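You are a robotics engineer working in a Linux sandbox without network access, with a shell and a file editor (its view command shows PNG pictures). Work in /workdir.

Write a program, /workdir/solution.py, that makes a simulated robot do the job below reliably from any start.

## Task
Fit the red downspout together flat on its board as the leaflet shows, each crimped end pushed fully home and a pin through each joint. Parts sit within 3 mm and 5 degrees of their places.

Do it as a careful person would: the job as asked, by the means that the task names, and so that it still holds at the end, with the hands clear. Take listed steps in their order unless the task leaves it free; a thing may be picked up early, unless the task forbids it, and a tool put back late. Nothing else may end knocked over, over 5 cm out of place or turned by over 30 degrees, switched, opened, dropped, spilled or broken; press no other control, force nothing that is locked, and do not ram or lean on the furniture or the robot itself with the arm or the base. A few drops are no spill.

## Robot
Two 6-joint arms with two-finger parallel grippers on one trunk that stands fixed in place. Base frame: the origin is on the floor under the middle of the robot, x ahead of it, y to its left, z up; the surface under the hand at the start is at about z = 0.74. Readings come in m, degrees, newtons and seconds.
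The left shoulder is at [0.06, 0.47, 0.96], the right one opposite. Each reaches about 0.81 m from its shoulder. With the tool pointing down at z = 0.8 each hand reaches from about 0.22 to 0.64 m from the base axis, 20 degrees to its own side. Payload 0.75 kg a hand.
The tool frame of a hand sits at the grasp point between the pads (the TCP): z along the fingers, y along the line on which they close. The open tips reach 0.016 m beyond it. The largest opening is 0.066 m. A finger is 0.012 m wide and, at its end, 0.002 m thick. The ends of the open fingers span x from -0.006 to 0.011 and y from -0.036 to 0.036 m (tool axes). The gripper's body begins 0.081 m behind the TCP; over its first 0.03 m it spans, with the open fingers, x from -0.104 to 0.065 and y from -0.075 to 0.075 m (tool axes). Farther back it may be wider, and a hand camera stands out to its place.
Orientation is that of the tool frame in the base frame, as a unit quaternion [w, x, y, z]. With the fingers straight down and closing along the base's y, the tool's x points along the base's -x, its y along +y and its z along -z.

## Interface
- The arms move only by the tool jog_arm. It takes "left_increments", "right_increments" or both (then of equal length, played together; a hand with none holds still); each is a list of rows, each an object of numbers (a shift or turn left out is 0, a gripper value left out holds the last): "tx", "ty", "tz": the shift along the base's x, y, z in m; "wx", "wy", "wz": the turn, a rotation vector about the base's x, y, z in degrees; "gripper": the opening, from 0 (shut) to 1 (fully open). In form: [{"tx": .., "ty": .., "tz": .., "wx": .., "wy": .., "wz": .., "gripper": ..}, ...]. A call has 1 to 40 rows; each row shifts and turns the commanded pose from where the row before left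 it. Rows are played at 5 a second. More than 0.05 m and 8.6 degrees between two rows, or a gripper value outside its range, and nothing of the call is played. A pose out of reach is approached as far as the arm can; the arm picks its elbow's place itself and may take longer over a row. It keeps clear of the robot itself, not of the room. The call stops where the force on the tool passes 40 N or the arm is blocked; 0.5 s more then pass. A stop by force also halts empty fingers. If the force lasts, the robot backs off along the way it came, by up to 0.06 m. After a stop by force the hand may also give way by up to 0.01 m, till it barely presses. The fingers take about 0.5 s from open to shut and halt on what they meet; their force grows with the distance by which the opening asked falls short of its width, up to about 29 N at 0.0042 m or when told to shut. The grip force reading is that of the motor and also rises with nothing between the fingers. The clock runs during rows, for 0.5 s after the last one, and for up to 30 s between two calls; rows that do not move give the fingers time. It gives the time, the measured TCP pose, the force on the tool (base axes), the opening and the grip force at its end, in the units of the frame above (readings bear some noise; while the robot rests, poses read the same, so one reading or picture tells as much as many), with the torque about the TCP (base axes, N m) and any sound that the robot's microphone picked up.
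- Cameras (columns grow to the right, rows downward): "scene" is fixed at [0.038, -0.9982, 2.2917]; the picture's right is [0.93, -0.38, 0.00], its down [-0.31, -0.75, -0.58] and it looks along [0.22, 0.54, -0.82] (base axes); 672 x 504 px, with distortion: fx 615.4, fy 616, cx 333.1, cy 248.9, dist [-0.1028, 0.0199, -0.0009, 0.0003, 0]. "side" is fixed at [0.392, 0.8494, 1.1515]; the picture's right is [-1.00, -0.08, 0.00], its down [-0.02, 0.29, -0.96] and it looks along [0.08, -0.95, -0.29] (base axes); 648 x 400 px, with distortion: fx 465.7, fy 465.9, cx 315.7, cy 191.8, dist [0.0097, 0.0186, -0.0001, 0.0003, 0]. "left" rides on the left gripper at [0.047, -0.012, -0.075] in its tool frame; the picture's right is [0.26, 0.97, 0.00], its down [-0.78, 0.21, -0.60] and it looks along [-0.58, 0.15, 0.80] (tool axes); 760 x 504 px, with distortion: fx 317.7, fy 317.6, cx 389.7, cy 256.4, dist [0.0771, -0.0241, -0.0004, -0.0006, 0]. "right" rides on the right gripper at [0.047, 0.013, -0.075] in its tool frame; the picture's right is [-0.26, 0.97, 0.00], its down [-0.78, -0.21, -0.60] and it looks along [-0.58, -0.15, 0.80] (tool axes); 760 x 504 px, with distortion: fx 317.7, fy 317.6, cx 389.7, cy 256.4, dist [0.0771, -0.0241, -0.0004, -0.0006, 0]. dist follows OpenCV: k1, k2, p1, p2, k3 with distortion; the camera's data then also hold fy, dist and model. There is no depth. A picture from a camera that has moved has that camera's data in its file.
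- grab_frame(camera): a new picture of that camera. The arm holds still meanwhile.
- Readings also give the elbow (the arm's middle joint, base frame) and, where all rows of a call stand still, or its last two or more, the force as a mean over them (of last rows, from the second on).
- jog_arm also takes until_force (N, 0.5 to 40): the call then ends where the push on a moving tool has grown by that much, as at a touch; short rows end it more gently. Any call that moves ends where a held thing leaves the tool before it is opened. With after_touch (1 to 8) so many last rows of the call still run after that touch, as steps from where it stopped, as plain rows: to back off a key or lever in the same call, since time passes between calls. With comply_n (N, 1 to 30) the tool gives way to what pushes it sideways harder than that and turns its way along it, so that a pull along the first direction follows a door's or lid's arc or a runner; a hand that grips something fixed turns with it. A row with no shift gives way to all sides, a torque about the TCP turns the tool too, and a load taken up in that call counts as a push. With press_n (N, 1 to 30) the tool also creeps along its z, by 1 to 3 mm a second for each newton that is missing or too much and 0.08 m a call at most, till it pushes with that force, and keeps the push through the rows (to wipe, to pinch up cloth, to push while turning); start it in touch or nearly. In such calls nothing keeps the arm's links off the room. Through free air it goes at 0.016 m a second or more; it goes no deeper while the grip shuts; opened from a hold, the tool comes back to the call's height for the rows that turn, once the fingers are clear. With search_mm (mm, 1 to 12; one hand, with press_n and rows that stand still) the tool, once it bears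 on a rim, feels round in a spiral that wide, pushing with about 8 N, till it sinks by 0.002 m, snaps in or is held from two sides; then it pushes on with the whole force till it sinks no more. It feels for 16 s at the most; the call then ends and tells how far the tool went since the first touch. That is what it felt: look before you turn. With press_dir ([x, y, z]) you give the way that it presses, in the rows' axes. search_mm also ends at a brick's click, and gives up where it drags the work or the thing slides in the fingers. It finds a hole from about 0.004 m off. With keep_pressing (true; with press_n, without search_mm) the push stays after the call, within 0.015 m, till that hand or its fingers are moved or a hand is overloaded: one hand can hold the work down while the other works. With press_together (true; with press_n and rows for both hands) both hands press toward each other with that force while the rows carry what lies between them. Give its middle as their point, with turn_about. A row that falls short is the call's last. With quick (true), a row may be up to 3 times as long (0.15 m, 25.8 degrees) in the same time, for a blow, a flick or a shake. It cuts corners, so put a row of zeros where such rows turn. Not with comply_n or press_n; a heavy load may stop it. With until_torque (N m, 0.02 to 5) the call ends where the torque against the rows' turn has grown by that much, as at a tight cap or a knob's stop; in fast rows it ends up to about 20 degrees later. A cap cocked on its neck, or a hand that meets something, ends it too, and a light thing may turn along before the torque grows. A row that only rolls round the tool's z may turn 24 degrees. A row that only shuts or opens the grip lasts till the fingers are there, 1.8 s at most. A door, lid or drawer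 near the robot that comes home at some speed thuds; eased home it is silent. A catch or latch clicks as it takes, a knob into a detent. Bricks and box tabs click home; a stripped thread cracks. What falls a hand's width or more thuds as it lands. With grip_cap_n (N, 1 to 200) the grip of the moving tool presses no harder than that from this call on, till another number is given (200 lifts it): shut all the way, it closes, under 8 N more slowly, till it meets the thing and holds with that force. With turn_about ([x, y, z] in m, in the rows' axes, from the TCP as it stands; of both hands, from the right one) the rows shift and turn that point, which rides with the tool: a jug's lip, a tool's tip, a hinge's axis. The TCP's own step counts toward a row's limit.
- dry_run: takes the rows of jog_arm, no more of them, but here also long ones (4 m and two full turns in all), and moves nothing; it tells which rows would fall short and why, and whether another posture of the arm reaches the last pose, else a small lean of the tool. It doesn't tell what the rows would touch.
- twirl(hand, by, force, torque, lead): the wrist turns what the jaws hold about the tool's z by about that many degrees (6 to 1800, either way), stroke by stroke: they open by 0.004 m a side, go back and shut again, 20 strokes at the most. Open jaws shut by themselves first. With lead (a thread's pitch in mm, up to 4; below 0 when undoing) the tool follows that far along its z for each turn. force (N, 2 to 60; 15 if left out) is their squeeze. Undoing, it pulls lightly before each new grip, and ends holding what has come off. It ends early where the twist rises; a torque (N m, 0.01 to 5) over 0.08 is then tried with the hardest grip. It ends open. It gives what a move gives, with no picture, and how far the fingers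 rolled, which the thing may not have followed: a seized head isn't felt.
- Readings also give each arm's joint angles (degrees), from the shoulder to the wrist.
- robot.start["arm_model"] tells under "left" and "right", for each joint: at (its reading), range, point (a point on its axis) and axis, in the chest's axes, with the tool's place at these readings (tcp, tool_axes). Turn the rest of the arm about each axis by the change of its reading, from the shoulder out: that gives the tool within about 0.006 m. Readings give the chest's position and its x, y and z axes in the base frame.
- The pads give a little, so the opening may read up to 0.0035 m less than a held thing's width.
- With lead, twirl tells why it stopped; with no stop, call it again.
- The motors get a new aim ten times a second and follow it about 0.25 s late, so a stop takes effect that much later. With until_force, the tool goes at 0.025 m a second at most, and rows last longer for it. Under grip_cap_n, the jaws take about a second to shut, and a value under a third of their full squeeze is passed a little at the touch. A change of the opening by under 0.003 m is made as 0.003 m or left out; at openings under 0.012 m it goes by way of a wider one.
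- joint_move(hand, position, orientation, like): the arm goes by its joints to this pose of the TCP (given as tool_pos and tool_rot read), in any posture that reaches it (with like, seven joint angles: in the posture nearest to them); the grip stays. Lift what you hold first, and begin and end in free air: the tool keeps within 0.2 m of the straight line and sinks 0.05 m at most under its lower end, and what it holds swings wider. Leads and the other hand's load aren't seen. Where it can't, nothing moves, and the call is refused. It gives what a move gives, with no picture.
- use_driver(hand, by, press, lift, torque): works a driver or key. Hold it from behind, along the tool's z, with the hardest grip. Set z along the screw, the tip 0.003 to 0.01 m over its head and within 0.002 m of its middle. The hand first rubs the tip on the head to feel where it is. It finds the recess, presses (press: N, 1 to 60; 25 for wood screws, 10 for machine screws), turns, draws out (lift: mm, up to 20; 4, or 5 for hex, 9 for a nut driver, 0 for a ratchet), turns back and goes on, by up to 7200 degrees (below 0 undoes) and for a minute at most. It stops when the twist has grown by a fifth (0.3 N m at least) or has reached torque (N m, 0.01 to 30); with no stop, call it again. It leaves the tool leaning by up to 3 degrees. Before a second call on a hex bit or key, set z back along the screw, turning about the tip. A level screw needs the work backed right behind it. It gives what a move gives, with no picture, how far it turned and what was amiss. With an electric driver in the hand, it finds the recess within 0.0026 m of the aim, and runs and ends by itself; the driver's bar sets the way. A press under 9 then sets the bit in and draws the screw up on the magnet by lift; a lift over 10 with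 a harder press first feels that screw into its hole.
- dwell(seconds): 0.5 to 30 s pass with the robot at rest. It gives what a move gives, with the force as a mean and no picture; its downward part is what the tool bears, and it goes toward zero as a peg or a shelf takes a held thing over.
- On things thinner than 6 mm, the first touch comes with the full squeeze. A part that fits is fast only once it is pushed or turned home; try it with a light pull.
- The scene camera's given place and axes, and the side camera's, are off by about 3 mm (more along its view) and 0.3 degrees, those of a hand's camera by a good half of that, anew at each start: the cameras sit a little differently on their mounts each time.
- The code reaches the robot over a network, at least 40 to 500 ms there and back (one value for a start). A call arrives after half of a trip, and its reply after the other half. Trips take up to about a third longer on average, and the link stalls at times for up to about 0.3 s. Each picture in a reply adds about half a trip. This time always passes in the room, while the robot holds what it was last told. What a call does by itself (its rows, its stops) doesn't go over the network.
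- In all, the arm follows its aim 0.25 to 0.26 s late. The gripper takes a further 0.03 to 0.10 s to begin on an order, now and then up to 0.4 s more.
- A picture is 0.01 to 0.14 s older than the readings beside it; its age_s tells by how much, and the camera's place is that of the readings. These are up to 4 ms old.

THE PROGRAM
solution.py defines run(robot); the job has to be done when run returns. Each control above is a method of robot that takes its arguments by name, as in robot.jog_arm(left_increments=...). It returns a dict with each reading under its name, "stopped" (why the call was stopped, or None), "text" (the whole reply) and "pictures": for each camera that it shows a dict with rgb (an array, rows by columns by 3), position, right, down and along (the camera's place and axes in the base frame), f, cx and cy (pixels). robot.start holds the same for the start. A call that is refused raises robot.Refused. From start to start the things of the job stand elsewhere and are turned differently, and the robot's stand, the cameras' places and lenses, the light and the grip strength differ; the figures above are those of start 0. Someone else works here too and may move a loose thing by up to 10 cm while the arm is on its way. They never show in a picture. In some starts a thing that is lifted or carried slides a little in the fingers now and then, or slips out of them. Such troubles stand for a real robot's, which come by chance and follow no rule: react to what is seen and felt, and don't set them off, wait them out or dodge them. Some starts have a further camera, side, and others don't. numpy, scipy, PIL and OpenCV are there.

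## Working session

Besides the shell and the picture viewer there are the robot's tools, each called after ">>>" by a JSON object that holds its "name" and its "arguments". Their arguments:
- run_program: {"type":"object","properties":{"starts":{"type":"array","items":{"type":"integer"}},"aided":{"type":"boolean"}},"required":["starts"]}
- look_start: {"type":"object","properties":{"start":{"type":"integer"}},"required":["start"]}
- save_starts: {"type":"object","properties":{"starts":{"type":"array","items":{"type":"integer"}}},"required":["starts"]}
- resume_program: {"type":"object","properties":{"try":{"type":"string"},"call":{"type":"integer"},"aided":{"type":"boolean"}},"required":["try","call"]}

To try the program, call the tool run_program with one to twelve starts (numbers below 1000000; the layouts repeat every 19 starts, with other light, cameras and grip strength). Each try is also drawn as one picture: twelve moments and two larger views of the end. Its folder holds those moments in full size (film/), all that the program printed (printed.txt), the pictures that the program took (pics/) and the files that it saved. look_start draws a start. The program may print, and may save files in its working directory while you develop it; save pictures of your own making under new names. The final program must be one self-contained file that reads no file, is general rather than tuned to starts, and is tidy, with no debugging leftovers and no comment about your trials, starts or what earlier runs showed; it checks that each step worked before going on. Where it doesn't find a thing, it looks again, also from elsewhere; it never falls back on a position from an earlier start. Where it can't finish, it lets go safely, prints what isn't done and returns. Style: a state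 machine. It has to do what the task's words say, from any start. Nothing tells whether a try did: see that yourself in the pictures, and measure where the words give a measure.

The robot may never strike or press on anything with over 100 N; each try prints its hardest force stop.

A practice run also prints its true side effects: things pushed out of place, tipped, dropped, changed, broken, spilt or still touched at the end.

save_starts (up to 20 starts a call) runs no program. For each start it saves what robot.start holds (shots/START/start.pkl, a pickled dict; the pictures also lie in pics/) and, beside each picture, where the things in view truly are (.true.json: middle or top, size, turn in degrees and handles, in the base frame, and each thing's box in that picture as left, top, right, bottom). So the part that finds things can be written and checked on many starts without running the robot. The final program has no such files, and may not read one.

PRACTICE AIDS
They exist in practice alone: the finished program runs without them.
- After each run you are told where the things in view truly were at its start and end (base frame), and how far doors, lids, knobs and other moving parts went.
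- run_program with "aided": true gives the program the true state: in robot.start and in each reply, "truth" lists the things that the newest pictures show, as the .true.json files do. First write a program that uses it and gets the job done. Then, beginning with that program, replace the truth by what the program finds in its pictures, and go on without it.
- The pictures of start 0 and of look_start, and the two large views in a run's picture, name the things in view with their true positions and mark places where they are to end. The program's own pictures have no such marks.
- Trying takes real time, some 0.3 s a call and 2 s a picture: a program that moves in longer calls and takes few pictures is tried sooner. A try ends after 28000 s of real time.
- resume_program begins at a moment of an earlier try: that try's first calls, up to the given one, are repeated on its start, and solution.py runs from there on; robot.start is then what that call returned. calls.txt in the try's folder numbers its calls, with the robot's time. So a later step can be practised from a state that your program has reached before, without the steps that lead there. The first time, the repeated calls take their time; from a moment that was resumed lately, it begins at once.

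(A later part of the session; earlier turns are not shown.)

>>> {"name": "run_program", "arguments": {"starts": [113,110,116,119,120,121,122,123,124,125,126,127], "aided": true}}

```text
start 113: the program ran to its end; ended at 2341 s after 1053 calls; force stops 0; side effects: none; picture: runs/035_start113/film.png
truly, at the start (base frame, m): red elbow middle [0.339, 0.246, 0.792], turned 115.0 degrees; short red pipe middle [0.456, -0.103, 0.792], turned 96.0 degrees; red elbow middle [0.534, 0.243, 0.792], turned -15.0 degrees; long red pipe middle [0.585, -0.139, 0.792], turned -90.0 degrees; red elbow middle [0.549, -0.46, 0.792], turned -90.0 degrees; medium red pipe middle [0.377, -0.385, 0.792], turned 154.0 degrees; sheet pin middle [0.444, 0.025, 0.758], turned 43.0 degrees; sheet pin middle [0.426, -0.217, 0.758], turned -134.0 degrees; sheet pin middle [0.524, -0.198, 0.758], turned 87.0 degrees; sheet pin middle [0.421, -0.014, 0.758], turned 176.0 degrees; sheet pin middle [0.529, -0.024, 0.758], turned -148.0 degrees; downspout kit board middle [0.45, -0.1, 0.755], turned -90.0 degrees
truly, at the end (base frame, m): red elbow middle [0.473, 0.084, 0.792], turned -96.0 degrees; short red pipe middle [0.546, 0.029, 0.792], turned -21.0 degrees; red elbow middle [0.614, -0.035, 0.792], turned -21.0 degrees; long red pipe middle [0.624, -0.176, 0.792], turned -96.0 degrees; red elbow middle [0.574, -0.307, 0.792], turned -96.0 degrees; medium red pipe middle [0.471, -0.35, 0.792], turned -171.0 degrees; sheet pin middle [0.633, -0.092, 0.838], turned 127.0 degrees; sheet pin middle [0.579, 0.016, 0.838], turned 84.0 degrees; sheet pin middle [0.525, -0.341, 0.838], turned 67.0 degrees; sheet pin middle [0.515, 0.041, 0.838], turned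 -27.0 degrees; sheet pin middle [0.615, -0.261, 0.838], turned 118.0 degrees
.9] gap 0.8
749 [3008s] CARRY p right lean0 tw0 tilt0 w13/28 lift0.028 cost0.3 [  0.531  -0.194 180.   ]->[  0.511  -0.201 300.   ]
     seen 752 p[-1.3 -0.1  0.5] moved[-0.2 -0.2 -3. ]
     held 757 [0.2 0.  0. ] [-0.1 -0.   0. ] 0.0115
     seen 765 p[-0.1  0.8  0.5] moved[ 2.3  3.  -0.1]
765 [3056s] PIN M right lean35 tw0 [  0.517  -0.198 300.   ]
     seen 767 p[1.  0.4 0.5] moved[ 1.1 -0.4  0. ]
     held 772 [-0. -0. -0.] [-0.  -0.2  0. ] 0.0115
       sink 786 True tip [25.  -0.  27.8] aim [-0.2  0.2] [ 0.3 -0.1  4. ] [-0.3 -0.5  1.2] [-0.1 -0.7 -1.5] [ -1.   -1.6 -10.2] [ -0.8   0.2 -14.3] [  1.4   0.  -13.9]
     standing [[1]]
790 [3157s] INSPECT 
     seen 795
     standing [[1, 1], [0], [1, 1]]
     seen 801
     standing [[1, 1], [1, 1]]
  !! TROUBLE 801 a pin has come out
801 [3193s] RECOVER 
801 [3193s] SURVEY 
     standing [[1, 1, 1], [0, 0, 0], [1, 1, 1, 1], [1, 1, 1, 1, 1, 1], [1, 1]]
  located False B[0.3 1.5 0.9] S[-11.1  -1.5   0.4] A[-4.6 -2.2  2.8] L[-44.3   3.5  -1.4] C[-2.2  0.3  1.6] M[-2.4 -0.   0.2]
     standing [[1, 1, 1, 1, 1], [1, 1, 1, 1, 1, 1, 1, 1], [1, 1, 1, 1, 1, 1], [0, 1, 1, 1, 1, 0, 0, 1, 1, 0], [1, 1, 1, 1]]
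  located True B[0.4 1.4 1.1] S[-16.6  -1.   -0.4] A[-6.2 -3.2  4.6] L[-10.3   2.   -0.7] C[-0.9  0.3  0.7] M[-2.1 -0.   0.3]
894 [3465s] INSPECT 
     seen 898
     standing [[1, 1], [0, 0]]
     seen 903
     standing [[1, 1], [1], [1, 1]]
  !! TROUBLE 903 a pin has come out
903 [3501s] RECOVER 
903 [3501s] SURVEY 
     standing [[1, 1], [1, 1, 1, 1, 1], [1, 1, 1], [0, 1, 0, 0, 0, 0], [1, 1]]
  located False B[0.4 1.6 1.1] S[-20.7  -1.   -0.2] A[-1.1 -1.8  1.4] L[ 6.   1.6 -0.3] C[ 5.   1.7 -4. ] M[-2.2 -0.4  0.4]
     standing [[1, 1, 1, 1], [0, 0, 0, 0, 0, 0, 0, 0], [1, 1, 1, 1, 1, 1, 1], [1, 1, 1, 1, 1, 1, 1], [1, 1, 1]]
  located False B[0.4 1.6 0.6] S[ 8.2 -1.7 -1.1] A[-2.4 -1.8  1.2] L[37.6  0.6  0.3] C[ 8.2 -0.2 -5.5] M[-2.2 -0.3  0.5]
     standing [[1, 1, 1, 1, 1, 1, 1], [1, 1, 1, 1, 1, 1, 1, 1, 1, 1, 1], [1, 1, 1, 1, 1, 1, 1, 1, 1, 1, 1], [1, 1, 1, 1, 1, 1, 1, 1, 1, 1, 1, 1, 1, 1, 1, 1, 1], [1, 1, 1, 1]]
  located True B[0.5 1.4 1.1] S[-10.8  -1.2   0.2] A[-4.1 -2.5  3.5] L[-5.2  2.3 -0.9] C[ 7.3  2.2 -5.3] M[-2.2 -0.2  0.4]
1042 [3828s] INSPECT 
     seen 1046
     standing [[1, 1], [1, 1]]
     seen 1051
     standing [[1, 1], [1], [1, 1]]
1051 [3851s] LEAVE 
Done: all five joints are pushed home and pinned.
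TRUE seams [ 1.3 -1.6  0. ] [0.2 1.2 0. ] [-0.1  1.1  0. ] [-0.7  0.6  0. ] [0.5 0.1 0. ]

start 110: the program ran to its end; ended at 1943 s after 825 calls; force stops 0; side effects: none; picture: runs/035_start110/film.png
truly, at the start (base frame, m): red elbow middle [0.396, 0.26, 0.792], turned -90.0 degrees; short red pipe middle [0.485, -0.168, 0.792], turned -5.0 degrees; red elbow middle [0.583, 0.244, 0.792], turned -15.0 degrees; long red pipe middle [0.635, -0.139, 0.792], turned -90.0 degrees; red elbow middle [0.599, -0.46, 0.792], turned -90.0 degrees; medium red pipe middle [0.452, -0.382, 0.792], turned 177.0 degrees; sheet pin middle [0.491, 0.139, 0.758], turned 86.0 degrees; sheet pin middle [0.396, -0.02, 0.758], turned -163.0 degrees; sheet pin middle [0.478, -0.056, 0.758], turned -135.0 degrees; sheet pin middle [0.534, 0.045, 0.758], turned -115.0 degrees; sheet pin middle [0.56, -0.015, 0.758], turned 75.0 degrees; downspout kit board middle [0.5, -0.1, 0.755], turned -90.0 degrees
truly, at the end (base frame, m): red elbow middle [0.48, 0.09, 0.792], turned -88.0 degrees; short red pipe middle [0.56, 0.045, 0.792], turned -13.0 degrees; red elbow middle [0.635, -0.012, 0.792], turned -16.0 degrees; long red pipe middle [0.657, -0.151, 0.792], turned -92.0 degrees; red elbow middle [0.616, -0.286, 0.792], turned -93.0 degrees; medium red pipe middle [0.515, -0.334, 0.792], turned -168.0 degrees; sheet pin middle [0.596, 0.036, 0.838], turned 43.0 degrees; sheet pin middle [0.66, -0.067, 0.838], turned 56.0 degrees; sheet pin middle [0.527, 0.053, 0.838], turned -19.0 degrees; sheet pin middle [0.654, -0.238, 0.838], turned 27.0 degrees; sheet pin middle [0.568, -0.322, 0.838], turned -16.0 degrees
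oved[-0.   0.1 -0.1]
     seam M C [ 4.1 -0.1 -2.4] gap 2.1
672 [2902s] PUSH M right lean0 tw0 tilt0 w57/66 lift0.0 cost0.1 [  0.585  -0.321 190.661]->[   0.589   -0.321 -166.969]
     seen 674 M[-0.4  0.5  0. ] moved[ 0.4 -0.1  0.4]
     held 677 [ 0.7 -0.   0.4] [-0.2 -0.2  0. ] 0.056
       slide 2.1/-2.1/-2/z0.0 0.5/-1.9/0/z2.1 -1.8/-1.8/0/z1.1
682 [2941s] MEASURE 
     seen 688 C[-0.3  1.2 -0.5] moved[-0.   0.   0.2] M[-1.   1.1 -1.1] moved[ 0.   0.1 -0.1]
     seam M C [-0.1  0.  -0.6] gap 0.0
688 [2956s] CARRY p right lean-37 tw-8 tilt-0 w42/57 lift0.028 cost3.3 [  0.572  -0.011 165.   ]->[  0.514  -0.05  100.   ]
     seen 691 p[-1.5 -0.1  0. ] moved[-0.8 -0.4  0. ]
     held 696 [-0.  -1.1 -0. ] [-0.2 -0.  -0. ] 0.0407
  !! TROUBLE 697 the right hand was stopped: stopped in row 9 (right hand): the held thing left the tool; the commanded pose is now the measured one
697 [2988s] RECOVER 
700 [2994s] SURVEY 
     standing [[1, 1], [0, 1], [1, 1], [1, 1, 1, 1, 1, 1, 1]]
  located True B[1.  1.9 0.7] S[-7.8 -0.8 -0.3] A[-2.6 -2.4  2.2] L[-18.    1.   -0.3] C[ 1.5  1.6 -1. ] M[-0.5  1.3 -0.8] p[   9.8    0.2 -180. ]
749 [3145s] MEASURE 
     seen 755 C[-0.7  1.4 -0.3] moved[-0.2 -0.   0. ] M[-1.   1.1 -1.2] moved[ 0.  0. -0.]
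     seam M C [ 0.5 -0.1 -0.9] gap 0.0
755 [3162s] CARRY p right lean-12 tw0 tilt-20 w13/28 lift0.028 cost2.6 [  0.54  -0.03 273.  ]->[  0.514  -0.05  340.   ]
     seen 758 p[  10.    0. -180.] moved[-0.2  0.2  0. ]
     held 761 [-1.5  0.  -0. ] [0.4 0.3 0.1] 0.0118
     seen 769 p[  8.7   0.4 179. ] moved[-0.3 -0.6 -1.2]
769 [3219s] CARRY p right lean25 tw0 tilt0 w42/57 lift0.028 cost1.2 [  0.514  -0.049 339.   ]->[  0.489  -0.05  340.   ]
     seen 774 p[  8.4   0.8 179. ] moved[ 0.4 -0.4  0. ]
     held 777 [ 0.   0.6 -0. ] [ 0.  0. -0.] 0.0409
     seen 785 p[  9.7   0.3 178. ] moved[ 0.1  0.3 -1.2]
785 [3281s] PIN M right lean35 tw10 [  0.49   -0.048 339.   ]
     seen 790 p[  9.6   0.  178. ] moved[0.1 0.3 0. ]
     held 793 [ 0.4 -0.  -0. ] [ 0.4 -0.3 -0. ] 0.0118
       sink 808 True tip [25.9  0.1 28.5] aim [ 0.7 -0.2] [ 0.6 -0.2  4.4] [-1.   0.7  2.7] [-0.8  0.5 -0.7] [ 0.2  0.  -6. ] [  0.3  -0.7 -12.2] [  0.8  -0.  -14.8]
     standing [[1]]
812 [3386s] INSPECT 
     seen 818
     standing [[1, 1], [1, 1], [1, 1]]
     seen 823
     standing [[1, 1], [1, 1]]
823 [3427s] LEAVE 
Done: all five joints are pushed home and pinned.
TRUE seams [ 0.7 -0.1 -1. ] [ 1.7  1.3 -3. ] [0.2 0.4 0. ] [ 0.8  1.5 -1. ] [ 0.9 -0.3  0. ]

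start 116: the program ran to its end; ended at 1361 s after 608 calls; force stops 0; side effects: none; picture: runs/035_start116/film.png
truly, at the start (base frame, m): red elbow middle [0.396, 0.441, 0.792], turned 169.0 degrees; short red pipe middle [0.512, -0.007, 0.792], turned 83.0 degrees; red elbow middle [0.584, 0.443, 0.792], turned -15.0 degrees; long red pipe middle [0.635, 0.061, 0.792], turned -90.0 degrees; red elbow middle [0.599, -0.26, 0.792], turned -90.0 degrees; medium red pipe middle [0.412, -0.19, 0.792], turned -61.0 degrees; sheet pin middle [0.549, 0.27, 0.758], turned -166.0 degrees; sheet pin middle [0.46, 0.122, 0.758], turned 168.0 degrees; sheet pin middle [0.408, 0.264, 0.758], turned -172.0 degrees; sheet pin middle [0.454, 0.288, 0.758], turned -133.0 degrees; sheet pin middle [0.556, 0.134, 0.758], turned 63.0 degrees; downspout kit board middle [0.5, 0.1, 0.755], turned -90.0 degrees
truly, at the end (base frame, m): red elbow middle [0.463, 0.298, 0.792], turned -90.0 degrees; short red pipe middle [0.542, 0.251, 0.792], turned -15.0 degrees; red elbow middle [0.616, 0.194, 0.792], turned -15.0 degrees; long red pipe middle [0.64, 0.056, 0.792], turned -90.0 degrees; red elbow middle [0.602, -0.079, 0.792], turned -92.0 degrees; medium red pipe middle [0.503, -0.129, 0.792], turned -167.0 degrees; sheet pin middle [0.64, -0.03, 0.838], turned 101.0 degrees; sheet pin middle [0.509, 0.259, 0.838], turned 118.0 degrees; sheet pin middle [0.641, 0.14, 0.838], turned 98.0 degrees; sheet pin middle [0.576, 0.242, 0.838], turned 22.0 degrees; sheet pin middle [0.555, -0.116, 0.838], turned -172.0 degrees
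.5  0.  -0.1] [-0.  -0.4  0. ] 0.0115
       sink 478 True tip [22.9 -0.  26.4] aim [-0.6  0.6] [-0.6  0.   2.7] [-0.7 -0.9  1.4] [ 0.1  0.  -0.6] [ 0.1  0.1 -3.7] [ 0.3 -0.8 -9.8] [  1.8  -1.3 -13.5]
     standing [[1]]
482 [2086s] MEASURE 
     seen 490 B[0.6 0.4 0.9] moved[-0.  0. -0.] S[ 0.5  0.  -0.4] moved[-0. -0. -0.]
     seam B S [ 1.5 -0.  -1.3] gap 2.1
490 [2108s] PUSH B left lean12 tw0 tilt0 w57/66 lift0.0 cost3.3 [  0.426   0.362 -89.393]->[  0.43    0.363 -90.644]
     seen 492 B[-0.2 -0.6  0.3] moved[-0.8 -0.9 -0.6]
     held 496 [-0.2 -0.6 -1. ] [-0.2  0.  -0. ] 0.056
       slide 2.1/0.2/-1/z0.0 0.0/0.3/-0/z0.9 -0.3/0.2/0/z-0.0
501 [2154s] MEASURE 
     seen 507 B[1.  0.1 0.6] moved[ 0.  0. -0.] S[ 0.4  0.2 -0.2] moved[-0.  0. -0.]
     seam B S [-0.2  0.   0.2] gap 0.4
507 [2169s] CARRY p left lean0 tw0 tilt0 w13/28 lift0.028 cost0.0 [  0.471   0.123 258.   ]->[  0.464   0.121 360.   ]
     seen 510 p[0.5 0.4 0.2] moved[ 1.3 -0.2  0. ]
     held 514 [-1.4 -0.   0. ] [ 0.2 -0.3 -0. ] 0.0115
     seen 522 p[ 1.3 -0.4  0.2] moved[ 0.2  0.2 -0.1]
522 [2228s] PIN S left lean35 tw0 [0.465 0.122 0.   ]
     seen 525 p[ 0.8 -0.2  0.2] moved[-0.5  0.2  0. ]
     held 528 [ 2.1 -0.  -0.1] [-0.3 -0.6  0. ] 0.0115
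       sink 541 True tip [23.1 -0.  26.7] aim [-0.4 -0.2] [ 0.1 -0.   3.6] [-1.5 -0.3 -0.2] [ 0.5  0.2 -1.8] [ 0.5 -0.6 -7.5] [  1.1   0.1 -13. ] [  2.4  -0.6 -13.1]
     standing [[1]]
545 [2324s] MEASURE 
     seen 552 C[-3.2 -0.3  1.7] moved[-0.1  0.1  0. ] M[-0.5  0.5 -0.9] moved[-0. -0.  0.]
     seam M C [ 4.1 -0.6 -1.6] gap 0.9
552 [2349s] CARRY p left lean-12 tw0 tilt-0 w13/28 lift0.028 cost0.4 [  0.561   0.122 156.   ]->[ 0.489  0.071 80.   ]
     seen 555 p[-0.4  0.2  0.2] moved[ 0.3  0.7 -3. ]
     held 560 [-2.4  0.   0. ] [0.2 0.4 0. ] 0.0119
     seen 568 p[-0.2 -0.4  1.2] moved[-1.5 -2.6  0.7]
568 [2421s] PIN M right lean35 tw-10 [ 0.493  0.069 81.   ]
     seen 572 p[0.6 0.3 1.2] moved[0.8 0.6 0. ]
     held 576 [ 1.8 -0.  -0.1] [ 0.  -0.4 -0. ] 0.0115
       sink 590 True tip [24.8  0.  27.8] aim [-0.1  0. ] [0.3 0.4 3.4] [-0.1 -0.9  0.4] [-1.1 -1.3 -4.3] [-0.7 -0.  -3.7] [ -1.    0.5 -10.7] [ -0.1   0.3 -14.5] [  1.3   1.  -14.4]
     standing [[1]]
594 [2528s] INSPECT 
     seen 600
     standing [[1, 1], [1, 1]]
     seen 606
     standing [[1, 1], [1, 1], [1, 1]]
606 [2568s] LEAVE 
Done: all five joints are pushed home and pinned.
TRUE seams [ 0.1 -2.3  0. ] [0.  0.7 0. ] [0.6 1.3 0. ] [ 0.1  0.9 -2. ] [-0.2  0.2  0. ]

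start 119: the program ran to its end; ended at 1427 s after 611 calls; force stops 0; side effects: none; picture: runs/035_start119/film.png
truly, at the start (base frame, m): red elbow middle [0.384, 0.283, 0.792], turned 143.0 degrees; short red pipe middle [0.492, -0.141, 0.792], turned -108.0 degrees; red elbow middle [0.584, 0.293, 0.792], turned -15.0 degrees; long red pipe middle [0.635, -0.089, 0.792], turned -90.0 degrees; red elbow middle [0.599, -0.41, 0.792], turned -90.0 degrees; medium red pipe middle [0.454, -0.368, 0.792], turned -61.0 degrees; sheet pin middle [0.497, 0.138, 0.758], turned -32.0 degrees; sheet pin middle [0.458, 0.122, 0.758], turned 96.0 degrees; sheet pin middle [0.573, -0.005, 0.758], turned 11.0 degrees; sheet pin middle [0.498, 0.043, 0.758], turned -113.0 degrees; sheet pin middle [0.397, 0.08, 0.758], turned -178.0 degrees; downspout kit board middle [0.5, -0.05, 0.755], turned -90.0 degrees
truly, at the end (base frame, m): red elbow middle [0.456, 0.152, 0.792], turned -89.0 degrees; short red pipe middle [0.535, 0.106, 0.792], turned -14.0 degrees; red elbow middle [0.609, 0.05, 0.792], turned -15.0 degrees; long red pipe middle [0.636, -0.088, 0.792], turned -89.0 degrees; red elbow middle [0.602, -0.225, 0.792], turned -89.0 degrees; medium red pipe middle [0.505, -0.279, 0.792], turned -164.0 degrees; sheet pin middle [0.635, -0.004, 0.838], turned 39.0 degrees; sheet pin middle [0.637, -0.174, 0.838], turned 147.0 degrees; sheet pin middle [0.558, -0.264, 0.838], turned 83.0 degrees; sheet pin middle [0.57, 0.097, 0.838], turned 24.0 degrees; sheet pin middle [0.503, 0.114, 0.838], turned 53.0 degrees
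3 -0.4  0. ] 0.0115
       sink 482 True tip [25.1 -0.  28. ] aim [-1.   0.3] [ 0.7 -0.2  4.2] [0.  0.6 0.7] [-0.2  0.4 -1.2] [-0.2  0.1 -7.7] [  0.2  -0.4 -12.6] [  1.3  -0.  -13.8]
     standing [[1]]
486 [2076s] MEASURE 
     seen 493 B[0.7 1.2 0.6] moved[-0. -0. -0.] S[ 0.6 -0.4  0.1] moved[ 0.   0.  -0.1]
     seam B S [-1.1  0.2 -2.5] gap 0.4
493 [2094s] CARRY p left lean-12 tw0 tilt0 w13/28 lift0.028 cost1.6 [  0.397   0.082 270.   ]->[  0.382   0.049 360.   ]
     seen 496 p[ 1.3  0.4 -1.6] moved[ 0.5 -0.5  0. ]
     held 499 [ 1.7 -0.   0. ] [ 0.4 -0.5 -0. ] 0.0115
     seen 506 p[ 1.2  0.  -0.6] moved[ 0.9  0.2 -0.1]
506 [2141s] PIN S left lean35 tw0 [0.383 0.049 0.   ]
     seen 509 p[ 0.7 -0.5 -0.6] moved[-0.5 -0.5  0. ]
     held 513 [ 1. -0. -0.] [-0.3 -0.2  0. ] 0.0115
       sink 527 True tip [24.6 -0.  27.5] aim [-1.1  0.1] [ 0.3 -0.2  3.6] [ 0.5 -0.3  2.4] [ 0.5  0.6 -1.8] [ 0.3  0.  -8.7] [  1.6  -1.5 -13.7] [  1.8  -2.1 -13.9]
     standing [[1]]
531 [2249s] MEASURE 
     seen 538 C[-0.4 -0.  -0.3] moved[-0.2  0.1  0.1] M[-0.4  0.6 -0.1] moved[-0. -0.  0.]
     seam M C [ 1.4 -0.1  0.2] gap 1.7
538 [2276s] PUSH M right lean0 tw0 tilt0 w57/66 lift0.0 cost0.1 [  0.564  -0.266 195.468]->[   0.566   -0.266 -164.752]
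     seen 540 M[ 0.3  0.5 -0.3] moved[ 0.7 -0.2 -0.2]
     held 544 [ 1.1 -0.   0.4] [-0.2  0.  -0. ] 0.056
       slide 1.7/-0.7/-0/z0.0 0.6/-0.6/-0/z0.8 0.1/-0.8/-0/z0.9 -0.4/-0.1/-0/z0.9
550 [2329s] MEASURE 
     seen 556 C[-0.1 -0.2 -0.3] moved[-0.2  0.1  0. ] M[-1.4  0.9 -1. ] moved[-0.  0. -0.]
     seam M C [-0.8  0.3 -0.6] gap 0.0
556 [2345s] CARRY p right lean25 tw-14 tilt-20 w13/28 lift0.028 cost3.8 [ 0.573 -0.014 99.   ]->[ 0.531 -0.027 60.   ]
     seen 559 p[ 1.2 -0.2 -1.6] moved[1.7 0.2 0. ]
     held 564 [ 2.6  0.  -0. ] [-0.5 -0.5  0.2] 0.0115
     seen 572 p[ 1.2 -1.1 -0.6] moved[ 1.2 -0.3  0.1]
572 [2412s] PIN M right lean35 tw0 [ 0.533 -0.027 60.   ]
     seen 575 p[-0.1 -1.3  2.4] moved[-1.3 -0.2  3. ]
     held 578 [1.1 0.  0. ] [-0.1  0.1 -0. ] 0.0115
       sink 593 True tip [24.2 -0.  27.1] aim [-0.1 -0.1] [0.5 0.  3.2] [ 0.  -0.3  2.2] [ 0.6 -0.1 -0.2] [ 0.   0.  -2.3] [ -0.2  -0.1 -10. ] [  1.4   0.9 -14.1]
     standing [[1]]
597 [2519s] INSPECT 
     seen 603
     standing [[1, 1], [1, 1], [1, 1]]
     seen 609
     standing [[1, 1], [1, 1]]
609 [2555s] LEAVE 
Done: all five joints are pushed home and pinned.
TRUE seams [ 0.1 -1.   1. ] [-0.2  1.3 -1. ] [-0.1  0.7  0. ] [0.2 0.2 0. ] [ 0.2 -1.1  0. ]

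start 120: the program did not end by itself; ended at 103 s after 48 calls; force stops 0; side effects: none; picture: runs/035_start120/film.png
truly, at the start (base frame, m): red elbow middle [0.389, 0.452, 0.792], turned -165.0 degrees; short red pipe middle [0.45, 0.02, 0.792], turned -168.0 degrees; red elbow middle [0.581, 0.455, 0.792], turned -15.0 degrees; long red pipe middle [0.632, 0.072, 0.792], turned -90.0 degrees; red elbow middle [0.596, -0.249, 0.792], turned -90.0 degrees; medium red pipe middle [0.394, -0.237, 0.792], turned -23.0 degrees; sheet pin middle [0.408, 0.199, 0.758], turned -104.0 degrees; sheet pin middle [0.568, 0.003, 0.759], turned 136.0 degrees; sheet pin middle [0.572, -0.027, 0.758], turned 44.0 degrees; sheet pin middle [0.43, 0.263, 0.758], turned -109.0 degrees; sheet pin middle [0.491, 0.13, 0.758], turned 152.0 degrees; downspout kit board middle [0.497, 0.111, 0.755], turned -90.0 degrees
truly, at the end (base frame, m): red elbow middle [0.389, 0.452, 0.792], turned -165.0 degrees; short red pipe middle [0.45, 0.02, 0.792], turned -168.0 degrees; red elbow middle [0.581, 0.455, 0.792], turned -15.0 degrees; long red pipe middle [0.632, 0.072, 0.792], turned -90.0 degrees; red elbow middle [0.596, -0.249, 0.792], turned -90.0 degrees; medium red pipe middle [0.394, -0.237, 0.792], turned -23.0 degrees; sheet pin middle [0.408, 0.199, 0.758], turned -104.0 degrees; sheet pin middle [0.568, 0.003, 0.759], turned 136.0 degrees; sheet pin middle [0.572, -0.027, 0.758], turned 44.0 degrees; sheet pin middle [0.43, 0.263, 0.758], turned -109.0 degrees; sheet pin middle [0.491, 0.13, 0.758], turned 152.0 degrees
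0 [0s] SURVEY

start 121: the program ran to its end; ended at 2052 s after 760 calls; force stops 0; side effects: none; picture: runs/035_start121/film.png
truly, at the start (base frame, m): red elbow middle [0.335, 0.324, 0.792], turned -146.0 degrees; short red pipe middle [0.423, 0.067, 0.792], turned -36.0 degrees; red elbow middle [0.534, 0.343, 0.792], turned -15.0 degrees; long red pipe middle [0.585, -0.039, 0.792], turned -90.0 degrees; red elbow middle [0.549, -0.36, 0.792], turned -90.0 degrees; medium red pipe middle [0.382, -0.315, 0.792], turned 96.0 degrees; sheet pin middle [0.535, 0.123, 0.758], turned -48.0 degrees; sheet pin middle [0.412, -0.049, 0.758], turned 12.0 degrees; sheet pin middle [0.571, -0.162, 0.758], turned 81.0 degrees; sheet pin middle [0.373, -0.061, 0.758], turned 140.0 degrees; sheet pin middle [0.38, -0.019, 0.758], turned -171.0 degrees; downspout kit board middle [0.45, 0.0, 0.755], turned -90.0 degrees
truly, at the end (base frame, m): red elbow middle [0.408, 0.198, 0.792], turned -89.0 degrees; short red pipe middle [0.488, 0.152, 0.792], turned -14.0 degrees; red elbow middle [0.563, 0.097, 0.792], turned -14.0 degrees; long red pipe middle [0.588, -0.042, 0.792], turned -91.0 degrees; red elbow middle [0.551, -0.179, 0.792], turned -90.0 degrees; medium red pipe middle [0.453, -0.231, 0.792], turned -165.0 degrees; sheet pin middle [0.589, 0.043, 0.838], turned 139.0 degrees; sheet pin middle [0.506, -0.217, 0.838], turned 93.0 degrees; sheet pin middle [0.588, -0.128, 0.838], turned 93.0 degrees; sheet pin middle [0.455, 0.16, 0.838], turned 150.0 degrees; sheet pin middle [0.523, 0.143, 0.838], turned 60.0 degrees
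 aim [-0.2 -0.2] [-0.3 -0.3  3. ] [-1.2 -0.7 -0.8] [-0.9 -0.9 -0.8] [ -2.   -1.1 -10. ] [ -0.6   0.9 -13. ] [  0.3   1.3 -13.4]
     standing [[1]]
616 [2826s] MEASURE 
     seen 623 S[ 0.2 -0.8 -0.1] moved[-0.   0.  -0.1] A[ 0.5 -1.   0.2] moved[-0.  -0.   0.1]
     seam S A [ 1.1  1.1 -1.7] gap 0.7
623 [2852s] PIN A left lean35 tw10 [  0.378  -0.019 279.   ]
     seen 626 p[ 0.8 -0.2  0.8] moved[-0.3 -0.5  0. ]
     held 630 [ 1.8 -0.  -0.1] [-0.  -0.6  0. ] 0.0115
       sink 644 True tip [23.9 -0.  27.3] aim [-1.1 -0.1] [-0.1 -0.7  3.9] [ 0.3 -1.1  1.8] [ 0.8 -1.9 -0.8] [ 1.  -1.  -2.4] [  0.6  -0.5 -10.4] [  1.6  -2.4 -13.7]
     standing [[1]]
648 [2952s] MEASURE 
     seen 656 B[1.  0.6 1. ] moved[-0. -0.  0.] S[ 0.6 -0.7 -0.3] moved[-0.   0.  -0.1]
     seam B S [-0.2  0.2 -0.2] gap 0.3
656 [2970s] CARRY p right lean0 tw0 tilt0 w13/28 lift0.028 cost0.5 [  0.375  -0.062 228.   ]->[  0.381  -0.103 320.   ]
     seen 659 p[-0.8  0.4 -1.2] moved[-0.8 -0.5  0. ]
     held 663 [-0. -0.  0.] [-0.1  0.1 -0. ] 0.0115
     seen 671 p[-0.1 -0.5  0.8] moved[-0.5 -0.2  0.8]
671 [3014s] PIN S right lean35 tw0 [  0.38   -0.102 321.   ]
     seen 673 p[0.5 0.3 0.8] moved[0.6 0.7 0. ]
     held 677 [-1. -0. -0.] [-0.  -0.4  0. ] 0.0115
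       sink 693 True tip [26.  -0.  28.6] aim [-1.1  0.3] [ 0.  -0.5  4.4] [ 1.2 -1.1 -0.3] [ 0.4 -0.4 -1.6] [ 1.2  0.2 -6.3] [  1.1  -0.8 -11.2] [  1.5  -0.3 -14. ]
     standing [[1]]
697 [3117s] MEASURE 
     seen 704 C[-0.6  0.4 -0.9] moved[-0.1 -0.1  0.1] M[-0.3 -0.2 -0.3] moved[-0.  0. -0.]
     seam M C [-0.1  0.3 -0.4] gap 0.1
704 [3139s] CARRY p right lean0 tw0 tilt0 w13/28 lift0.028 cost0.0 [  0.412  -0.058 102.   ]->[ 0.408 -0.028 80.   ]
     seen 707 p[ 0.1 -0.7  0.8] moved[ 0.2 -0.2  0. ]
     held 711 [2. 0. 0.] [-0.5 -0.4  0. ] 0.0115
     seen 719 p[-0.5 -0.6  0.8] moved[ 0.9 -0.   0.9]
719 [3202s] PIN M right lean35 tw0 [ 0.407 -0.026 81.   ]
     seen 721 p[0.3 0.1 0.8] moved[0.8 0.6 0. ]
     held 725 [ 0.3 -0.   0. ] [-0.1  0.  -0. ] 0.0115
       sink 743 True tip [24.6 -0.  27.4] aim [-0.1 -0. ] [ 0.7 -0.3  4.1] [ 0.5 -0.9  2.8] [ 0.7 -1.5 -0.1] [ 1.3 -0.6 -2. ] [ 0.9 -1.5 -9. ] [  1.8   0.4 -14.5] [  1.9   0.5 -14.6]
     standing [[1]]
747 [3308s] INSPECT 
     seen 753
     standing [[1, 1], [1, 1]]
     seen 758
     standing [[1, 1], [1, 1], [1, 1]]
758 [3349s] LEAVE 
Done: all five joints are pushed home and pinned.
TRUE seams [ 1.6 -0.2 -2. ] [-0.1  1.4  0. ] [0.8 1.  0. ] [0.8 0.9 1. ] [ 0.2 -1.4  0. ]

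start 122: the program ran to its end; ended at 1231 s after 516 calls; force stops 0; side effects: none; picture: runs/035_start122/film.png
truly, at the start (base frame, m): red elbow middle [0.407, 0.292, 0.792], turned -19.0 degrees; short red pipe middle [0.461, -0.189, 0.792], turned 103.0 degrees; red elbow middle [0.584, 0.293, 0.792], turned -15.0 degrees; long red pipe middle [0.635, -0.089, 0.792], turned -90.0 degrees; red elbow middle [0.599, -0.41, 0.792], turned -90.0 degrees; medium red pipe middle [0.358, -0.433, 0.792], turned 122.0 degrees; sheet pin middle [0.568, -0.009, 0.758], turned -173.0 degrees; sheet pin middle [0.56, -0.1, 0.758], turned 101.0 degrees; sheet pin middle [0.385, -0.055, 0.758], turned -6.0 degrees; sheet pin middle [0.534, 0.121, 0.758], turned -165.0 degrees; sheet pin middle [0.421, -0.044, 0.758], turned 113.0 degrees; downspout kit board middle [0.5, -0.05, 0.755], turned -90.0 degrees
truly, at the end (base frame, m): red elbow middle [0.454, 0.156, 0.792], turned -85.0 degrees; short red pipe middle [0.536, 0.116, 0.792], turned -10.0 degrees; red elbow middle [0.613, 0.063, 0.792], turned -13.0 degrees; long red pipe middle [0.639, -0.076, 0.792], turned -91.0 degrees; red elbow middle [0.599, -0.211, 0.792], turned -93.0 degrees; medium red pipe middle [0.358, -0.433, 0.792], turned 122.0 degrees; sheet pin middle [0.576, -0.008, 0.759], turned -173.0 degrees; sheet pin middle [0.559, -0.093, 0.759], turned 101.0 degrees; sheet pin middle [0.392, -0.056, 0.759], turned -6.0 degrees; sheet pin middle [0.509, 0.195, 0.758], turned 149.0 degrees; sheet pin middle [0.418, -0.037, 0.759], turned 113.0 degrees; downspout kit board middle [0.5, -0.05, 0.755], turned -90.0 degrees; folded crew t-shirt middle [0.699, -0.664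, 0.769], turned -89.0 degrees; folded crew t-shirt middle [0.716, -0.659, 0.749], turned -91.0 degrees
8.6/-3.0/-1/z0.0 33.6/-1.4/-0/z5.5 35.8/1.0/-0/z0.3 32.7/0.9/-0/z2.5 31.9/0.0/-0/z-0.7 30.4/-1.1/-0/z-2.1 33.6/-1.0/0/z1.6 31.4/-0.1/0/z0.8 28.6/-0.6/0/z1.5 27.8/0.3/0/z2.0 27.1/1.9/-0/z1.1 22.0/2.2/-0/z-0.6 11.1/1.1/-0/z2.8 -4.1/-0.6/-0/z-1.2
332 [1543s] MEASURE 
  !! TROUBLE 342 the hole in the long pipe is not where it should be
     seam C L [-3.6 -1.2  1.2] gap nan
342 [1571s] RECOVER 
342 [1571s] SURVEY 
  located True B[0.4 1.9 0.6] S[ 0.5 -1.1 -0.8] A[ 0.8 -0.6 -0.8] L[ 0.7  1.8 -0.4] C[ 0.6  0.4 -0.3] M[-1.2 -0.7  0.3] p[-0.4  0.3  0.1] p[0.5 0.3 0.1] p[ 0.6  0.2 -1.9] p[-0.3  0.1  0.1] p[ 1.  -1.1  2.1]
389 [1730s] MEASURE 
     seen 395 L[ 0.3  1.3 -0.8] moved[-0. -0.  0.] C[-0.2  0.3 -1.3] moved[ 0. -0. -0.]
     seam C L [15.   1.7 -0.5] gap 15.0
395 [1759s] PUSH C right lean0 tw0 tilt0 w57/66 lift0.0 cost4.4 [  0.647  -0.154 268.639]->[  0.645  -0.139 269.139]
     seen 397 C[-1.3  0.2  0.2] moved[-1.1 -0.1  1.5]
     held 402 [-0.4  1.5 -0.3] [ 0.2  0.2 -0. ] 0.0563
       slide 14.4/1.4/1/z0.0 9.0/2.8/-0/z2.6 1.3/1.8/-0/z2.6 -0.2/2.0/-0/z2.2 -0.9/3.1/-0/z1.9
409 [1828s] MEASURE 
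     seen 415 L[-0.3  0.6  0. ] moved[-0.  -0.   0.1] C[-0.6  0.4 -1.1] moved[ 0.1  0.  -0.1]
     seam C L [ 0.6  0.9 -3.1] gap 0.8
415 [1845s] CARRY M right lean0 tw0 tilt0 w57/66 lift0.028 cost0.1 [  0.412  -0.487 483.216]->[  0.538  -0.243 551.833]
     seen 417 M[-1.2 -0.7  0.3] moved[0. 0. 0.]
  !! TROUBLE 417 the medium pipe is not where it was
417 [1853s] RECOVER 
417 [1853s] SURVEY 
  located True B[0.1 0.8 0.7] S[ 0.5  0.3 -1.2] A[ 1.1 -0.4 -0.5] L[-0.1  0.8 -0. ] C[ 0.5  0.7 -0.6] M[-1.6 -0.6  0.2] p[-0.7 -0.3  0.1] p[0.5 0.3 0.1] p[ 0.7  0.1 -1.9] p[ 1.  -0.4 -0.9] p[-0.3  0.1  0.1]
464 [2010s] CARRY M right lean0 tw0 tilt0 w57/66 lift0.028 cost0.1 [  0.412  -0.487 483.101]->[  0.539  -0.245 552.355]
     seen 466 M[-1.6 -0.6  0.2] moved[0. 0. 0.]
  !! TROUBLE 466 the medium pipe is not where it was
466 [2029s] RECOVER 
466 [2029s] SURVEY 
  located True B[0.4 0.8 0.8] S[ 0.6  0.1 -1.2] A[ 1.  -0.6 -0.3] L[0.1 0.4 0.2] C[ 0.5  0.8 -0.5] M[-1.3 -0.7  0.2] p[-0.4  0.3  0.1] p[0.5 0.3 0.1] p[ 1.  -1.1  2.1] p[ 0.7  0.1 -1.9] p[-0.3  0.1  0.1]
513 [2189s] CARRY M right lean0 tw0 tilt0 w57/66 lift0.028 cost0.1 [  0.412  -0.487 483.165]->[  0.539  -0.245 552.399]
     seen 515 M[-1.3 -0.7  0.2] moved[0. 0. 0.]
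  !! TROUBLE 515 the medium pipe is not where it was
TRUE seams [ 2.   0.1 -3. ] [ 0.8  1.1 -3. ] [-0.2  1.1  0. ] [ 0.8  1.2 -2. ] [219.4 205.6 -70. ]

start 123: the program ran to its end; ended at 1512 s after 658 calls; force stops 0; side effects: none; picture: runs/035_start123/film.png
truly, at the start (base frame, m): red elbow middle [0.346, 0.36, 0.792], turned -90.0 degrees; short red pipe middle [0.302, 0.247, 0.792], turned -175.0 degrees; red elbow middle [0.534, 0.343, 0.792], turned -15.0 degrees; long red pipe middle [0.585, -0.039, 0.792], turned -90.0 degrees; red elbow middle [0.549, -0.36, 0.792], turned -90.0 degrees; medium red pipe middle [0.385, -0.401, 0.792], turned 87.0 degrees; sheet pin middle [0.41, 0.256, 0.758], turned -44.0 degrees; sheet pin middle [0.45, 0.147, 0.758], turned 61.0 degrees; sheet pin middle [0.349, -0.167, 0.758], turned 157.0 degrees; sheet pin middle [0.343, -0.033, 0.758], turned -144.0 degrees; sheet pin middle [0.411, 0.062, 0.758], turned -178.0 degrees; downspout kit board middle [0.45, 0.0, 0.755], turned -90.0 degrees
truly, at the end (base frame, m): red elbow middle [0.409, 0.21, 0.792], turned -90.0 degrees; short red pipe middle [0.488, 0.162, 0.792], turned -15.0 degrees; red elbow middle [0.562, 0.105, 0.792], turned -15.0 degrees; long red pipe middle [0.589, -0.034, 0.792], turned -89.0 degrees; red elbow middle [0.555, -0.17, 0.792], turned -89.0 degrees; medium red pipe middle [0.457, -0.224, 0.792], turned -164.0 degrees; sheet pin middle [0.587, 0.05, 0.838], turned -13.0 degrees; sheet pin middle [0.523, 0.153, 0.838], turned -8.0 degrees; sheet pin middle [0.59, -0.12, 0.838], turned 166.0 degrees; sheet pin middle [0.455, 0.172, 0.838], turned -171.0 degrees; sheet pin middle [0.51, -0.209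, 0.838], turned 24.0 degrees
   sink 527 True tip [24.3  0.  27.1] aim [-1.1  0. ] [-0.4 -0.2  3.9] [ 0.8 -0.3  2.1] [ 0.   0.2 -1.5] [ 0.6 -0.  -9.2] [  1.   -0.6 -13.6] [  1.6  -0.1 -13.8]
     standing [[1]]
531 [2242s] MEASURE 
     seen 539 B[1.4 0.4 1.2] moved[ 0.  -0.1  0.1] S[ 0.7 -1.   0.1] moved[-0.  0.  0.]
     seam B S [-1.1 -0.3 -1.1] gap 0.1
539 [2266s] CARRY p right lean-37 tw0 tilt-0 w13/28 lift0.028 cost1.5 [  0.348  -0.026 306.   ]->[  0.387  -0.053 320.   ]
     seen 542 p[ 0.3 -0.2  0.7] moved[ 0.1 -0.7  0. ]
     held 545 [0.9 0.  0. ] [ 0.1 -0.1 -0. ] 0.0115
     seen 552 p[-0.1 -0.4  0.7] moved[ 0.4 -1.2  0.6]
552 [2321s] PIN S right lean35 tw0 [  0.387  -0.054 321.   ]
     seen 554 p[ 0.4 -0.7  0.7] moved[ 0.5 -0.3  0. ]
     held 558 [-0.3  0.  -0. ] [ 0.6 -0.  -0. ] 0.0115
       sink 571 True tip [25.5  0.1 28. ] aim [-1.4  0.1] [-0.7  0.3  3.9] [ 0.3 -0.5  0.8] [ 0.1 -0.7 -1.9] [ 1.1  0.  -2.3] [ 0.4  1.3 -3.4] [ -0.2   0.5 -12. ] [  0.5   1.6 -14.1]
     standing [[1]]
575 [2417s] MEASURE 
     seen 583 C[ 1.5  0.6 -1.6] moved[-0.2  0.1  0.1] M[-1.3  0.7 -0.8] moved[-0.  0. -0.]
     seam M C [ 1.9  1.5 -0.2] gap 2.7
583 [2439s] PUSH M right lean0 tw0 tilt0 w57/66 lift0.0 cost0.1 [  0.519  -0.213 193.513]->[  0.521  -0.211 193.732]
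     seen 585 M[-0.8  0.6 -0.6] moved[ 0.4 -0.2  0.2]
     held 590 [ 1.7 -0.   0.5] [ 0.1 -0.3 -0. ] 0.0558
       slide 2.7/2.4/-0/z0.0 0.3/1.9/-0/z1.2 -0.3/1.8/-0/z1.4 -0.6/1.9/-0/z1.1
596 [2493s] MEASURE 
     seen 602 C[ 0.6  0.2 -1.1] moved[-0.2  0.1  0. ] M[-0.9 -0.2  0.6] moved[-0. -0.  0.]
     seam M C [-0.5  0.8 -0.3] gap 0.9
602 [2509s] CARRY p left lean0 tw0 tilt0 w13/28 lift0.028 cost0.0 [  0.406   0.064 270.   ]->[  0.387   0.047 360.   ]
     seen 606 p[ 1.8  0.9 -1.3] moved[ 0.5 -0.5  0. ]
     held 610 [ 0.5 -0.   0. ] [ 0.2 -0.3 -0. ] 0.0115
     seen 618 p[ 1.8 -0.8 -0.3] moved[ 2.3 -0.5 -0.3]
618 [2572s] PIN M right lean35 tw0 [0.39  0.047 0.   ]
     seen 622 p[ 1.3 -0.6 -0.3] moved[-0.5  0.2  0. ]
     held 627 [ 1.4  0.  -0. ] [ 0.2 -0.4 -0. ] 0.0115
       sink 640 True tip [23.2  0.  26.6] aim [-0.1 -0. ] [ 0.3 -0.4  4.5] [-0.9  1.3  2.6] [-0.6 -0.8 -1.1] [-0.5 -0.1 -3.1] [ -0.4   0.7 -10.4] [  1.3   1.2 -13.6]
     standing [[1]]
644 [2687s] INSPECT 
     seen 650
     standing [[1, 1], [1, 1]]
     seen 656
     standing [[1], [1, 1], [1, 1]]
656 [2720s] LEAVE 
Done: all five joints are pushed home and pinned.
TRUE seams [ 1.1 -1.   1. ] [0.  0.7 0. ] [0.8 0.3 0. ] [-0.8  0.2  0. ] [ 1.2 -1.4 -0. ]

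start 124: the program ran to its end; ended at 1362 s after 547 calls; force stops 0; side effects: none; picture: runs/035_start124/film.png
truly, at the start (base frame, m): red elbow middle [0.396, 0.31, 0.792], turned -90.0 degrees; short red pipe middle [0.531, -0.014, 0.792], turned -29.0 degrees; red elbow middle [0.583, 0.294, 0.792], turned -15.0 degrees; long red pipe middle [0.635, -0.089, 0.792], turned -90.0 degrees; red elbow middle [0.599, -0.41, 0.792], turned -90.0 degrees; medium red pipe middle [0.396, -0.402, 0.792], turned -100.0 degrees; sheet pin middle [0.419, 0.154, 0.758], turned 36.0 degrees; sheet pin middle [0.475, 0.169, 0.758], turned 151.0 degrees; sheet pin middle [0.384, 0.008, 0.758], turned 70.0 degrees; sheet pin middle [0.579, -0.134, 0.758], turned 175.0 degrees; sheet pin middle [0.405, -0.129, 0.758], turned -88.0 degrees; downspout kit board middle [0.5, -0.05, 0.755], turned -90.0 degrees
truly, at the end (base frame, m): red elbow middle [0.454, 0.149, 0.792], turned -90.0 degrees; short red pipe middle [0.533, 0.102, 0.792], turned -14.0 degrees; red elbow middle [0.61, 0.047, 0.792], turned -13.0 degrees; long red pipe middle [0.64, -0.091, 0.792], turned -88.0 degrees; red elbow middle [0.609, -0.228, 0.792], turned -88.0 degrees; medium red pipe middle [0.512, -0.284, 0.792], turned -163.0 degrees; sheet pin middle [0.643, -0.176, 0.838], turned 160.0 degrees; sheet pin middle [0.637, -0.007, 0.838], turned 85.0 degrees; sheet pin middle [0.5, 0.11, 0.838], turned 72.0 degrees; sheet pin middle [0.564, -0.267, 0.838], turned 107.0 degrees; sheet pin middle [0.569, 0.094, 0.838], turned -164.0 degrees
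ide 2.0/-1.1/1/z0.0 -0.9/-0.3/0/z1.9
421 [1970s] MEASURE 
     seen 427 B[1.4 1.1 0.8] moved[ 0.  -0.   0.1] S[ 0.3 -0.3 -0.5] moved[0. 0. 0.]
     seam B S [-0.7  0.2 -0.3] gap 0.4
427 [1992s] CARRY p left lean0 tw0 tilt0 w13/28 lift0.028 cost0.7 [  0.393   0.019 174.   ]->[  0.41    0.027 100.   ]
     seen 430 p[-1.7 -0.1  1.9] moved[  0.5   3.8 -12. ]
430 [2005s] CARRY p left lean0 tw0 tilt0 w13/28 lift0.028 cost1.2 [  0.392   0.015 162.   ]->[  0.41    0.027 100.   ]
     seen 432 p[-1.9 -0.4  1.9] moved[-0.1 -0.3  0. ]
     held 437 [-0.2  0.   0. ] [-0.1  0.1 -0. ] 0.0118
     seen 444 p[-1.1 -1.   2.9] moved[-1.2  0.   2.1]
444 [2054s] PIN S right lean35 tw0 [  0.411   0.025 102.   ]
     seen 447 p[-0.2 -0.7 -0.1] moved[ 1.   0.3 -3. ]
     held 451 [ 1.2  0.  -0.1] [-0.4 -0.4  0. ] 0.0118
       sink 464 True tip [25.1 -0.1 28. ] aim [-1.3  0.2] [ 0.2 -0.4  3.8] [ 1.2 -1.1  1.7] [-1.4  1.2 -3.4] [-0.8  0.3 -7.5] [ -1.8   0.5 -11.9]
     standing [[1]]
468 [2161s] MEASURE 
     seen 475 C[-1.6  0.7  0.6] moved[-0.2  0.2 -0.1] M[-0.9  0.9 -0.9] moved[ 0.  -0.1  0.1]
     seam M C [ 3.5 -0.6 -0.5] gap 1.7
475 [2183s] PUSH M right lean0 tw0 tilt0 w57/66 lift0.0 cost0.1 [  0.573  -0.261 196.199]->[  0.577  -0.261 196.698]
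     seen 477 M[-0.7  0.7 -0.8] moved[ 0.2 -0.2  0.1]
     held 481 [ 1.2 -0.   1. ] [-0.  0. -0.] 0.0562
       slide 1.7/-0.6/-0/z0.0 0.7/-0.4/-0/z1.5 -1.4/0.2/0/z1.4
486 [2237s] MEASURE 
     seen 492 C[-1.3  0.8  0.4] moved[0. 0. 0.] M[-0.4 -0.  -0.4] moved[ 0.  0. -0.]
     seam M C [ 1.5 -0.3 -0.8] gap 0.1
492 [2256s] CARRY p right lean25 tw0 tilt0 w42/57 lift0.028 cost1.8 [  0.588  -0.128 264.   ]->[  0.535  -0.123 320.   ]
     seen 495 p[ 1.1  0.8 -1.1] moved[-0.2  0.2  0. ]
     held 499 [0.  0.5 0. ] [ 0.1  0.4 -0. ] 0.041
     seen 507 p[ 0.5  0.3 -0.1] moved[ 0.4 -7.3  1. ]
507 [2316s] PIN M right lean35 tw0 [  0.531  -0.128 321.   ]
     seen 511 p[ 0.4 -0.4 -0.1] moved[-0.1 -0.7  0. ]
     held 515 [ 0.6  0.  -0. ] [ 0.4 -0.1 -0. ] 0.0118
       sink 529 True tip [24.2  0.1 27.2] aim [-0.1 -0.1] [-0.8 -0.2  2.8] [-0.7 -0.1  0.3] [0.3 2.  0.3] [2.  1.1 0.4] [2.3 2.4 0.6] [-1.  -1.5 -2.9] [  1.8  -0.1 -11.4] [  2.9   1.4 -14.3]
     standing [[1]]
533 [2443s] INSPECT 
     seen 539
     standing [[1, 1], [1, 1], [1, 1]]
     seen 545
     standing [[1, 1], [1, 1]]
545 [2483s] LEAVE 
Done: all five joints are pushed home and pinned.
TRUE seams [ 1.  -1.1  0. ] [1.2 0.7 1. ] [0.6 0.4 1. ] [-0.4  0.8  0. ] [ 1.2 -1.1  0. ]

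start 125: the program ran to its end; ended at 1242 s after 578 calls; force stops 0; side effects: none; picture: runs/035_start125/film.png
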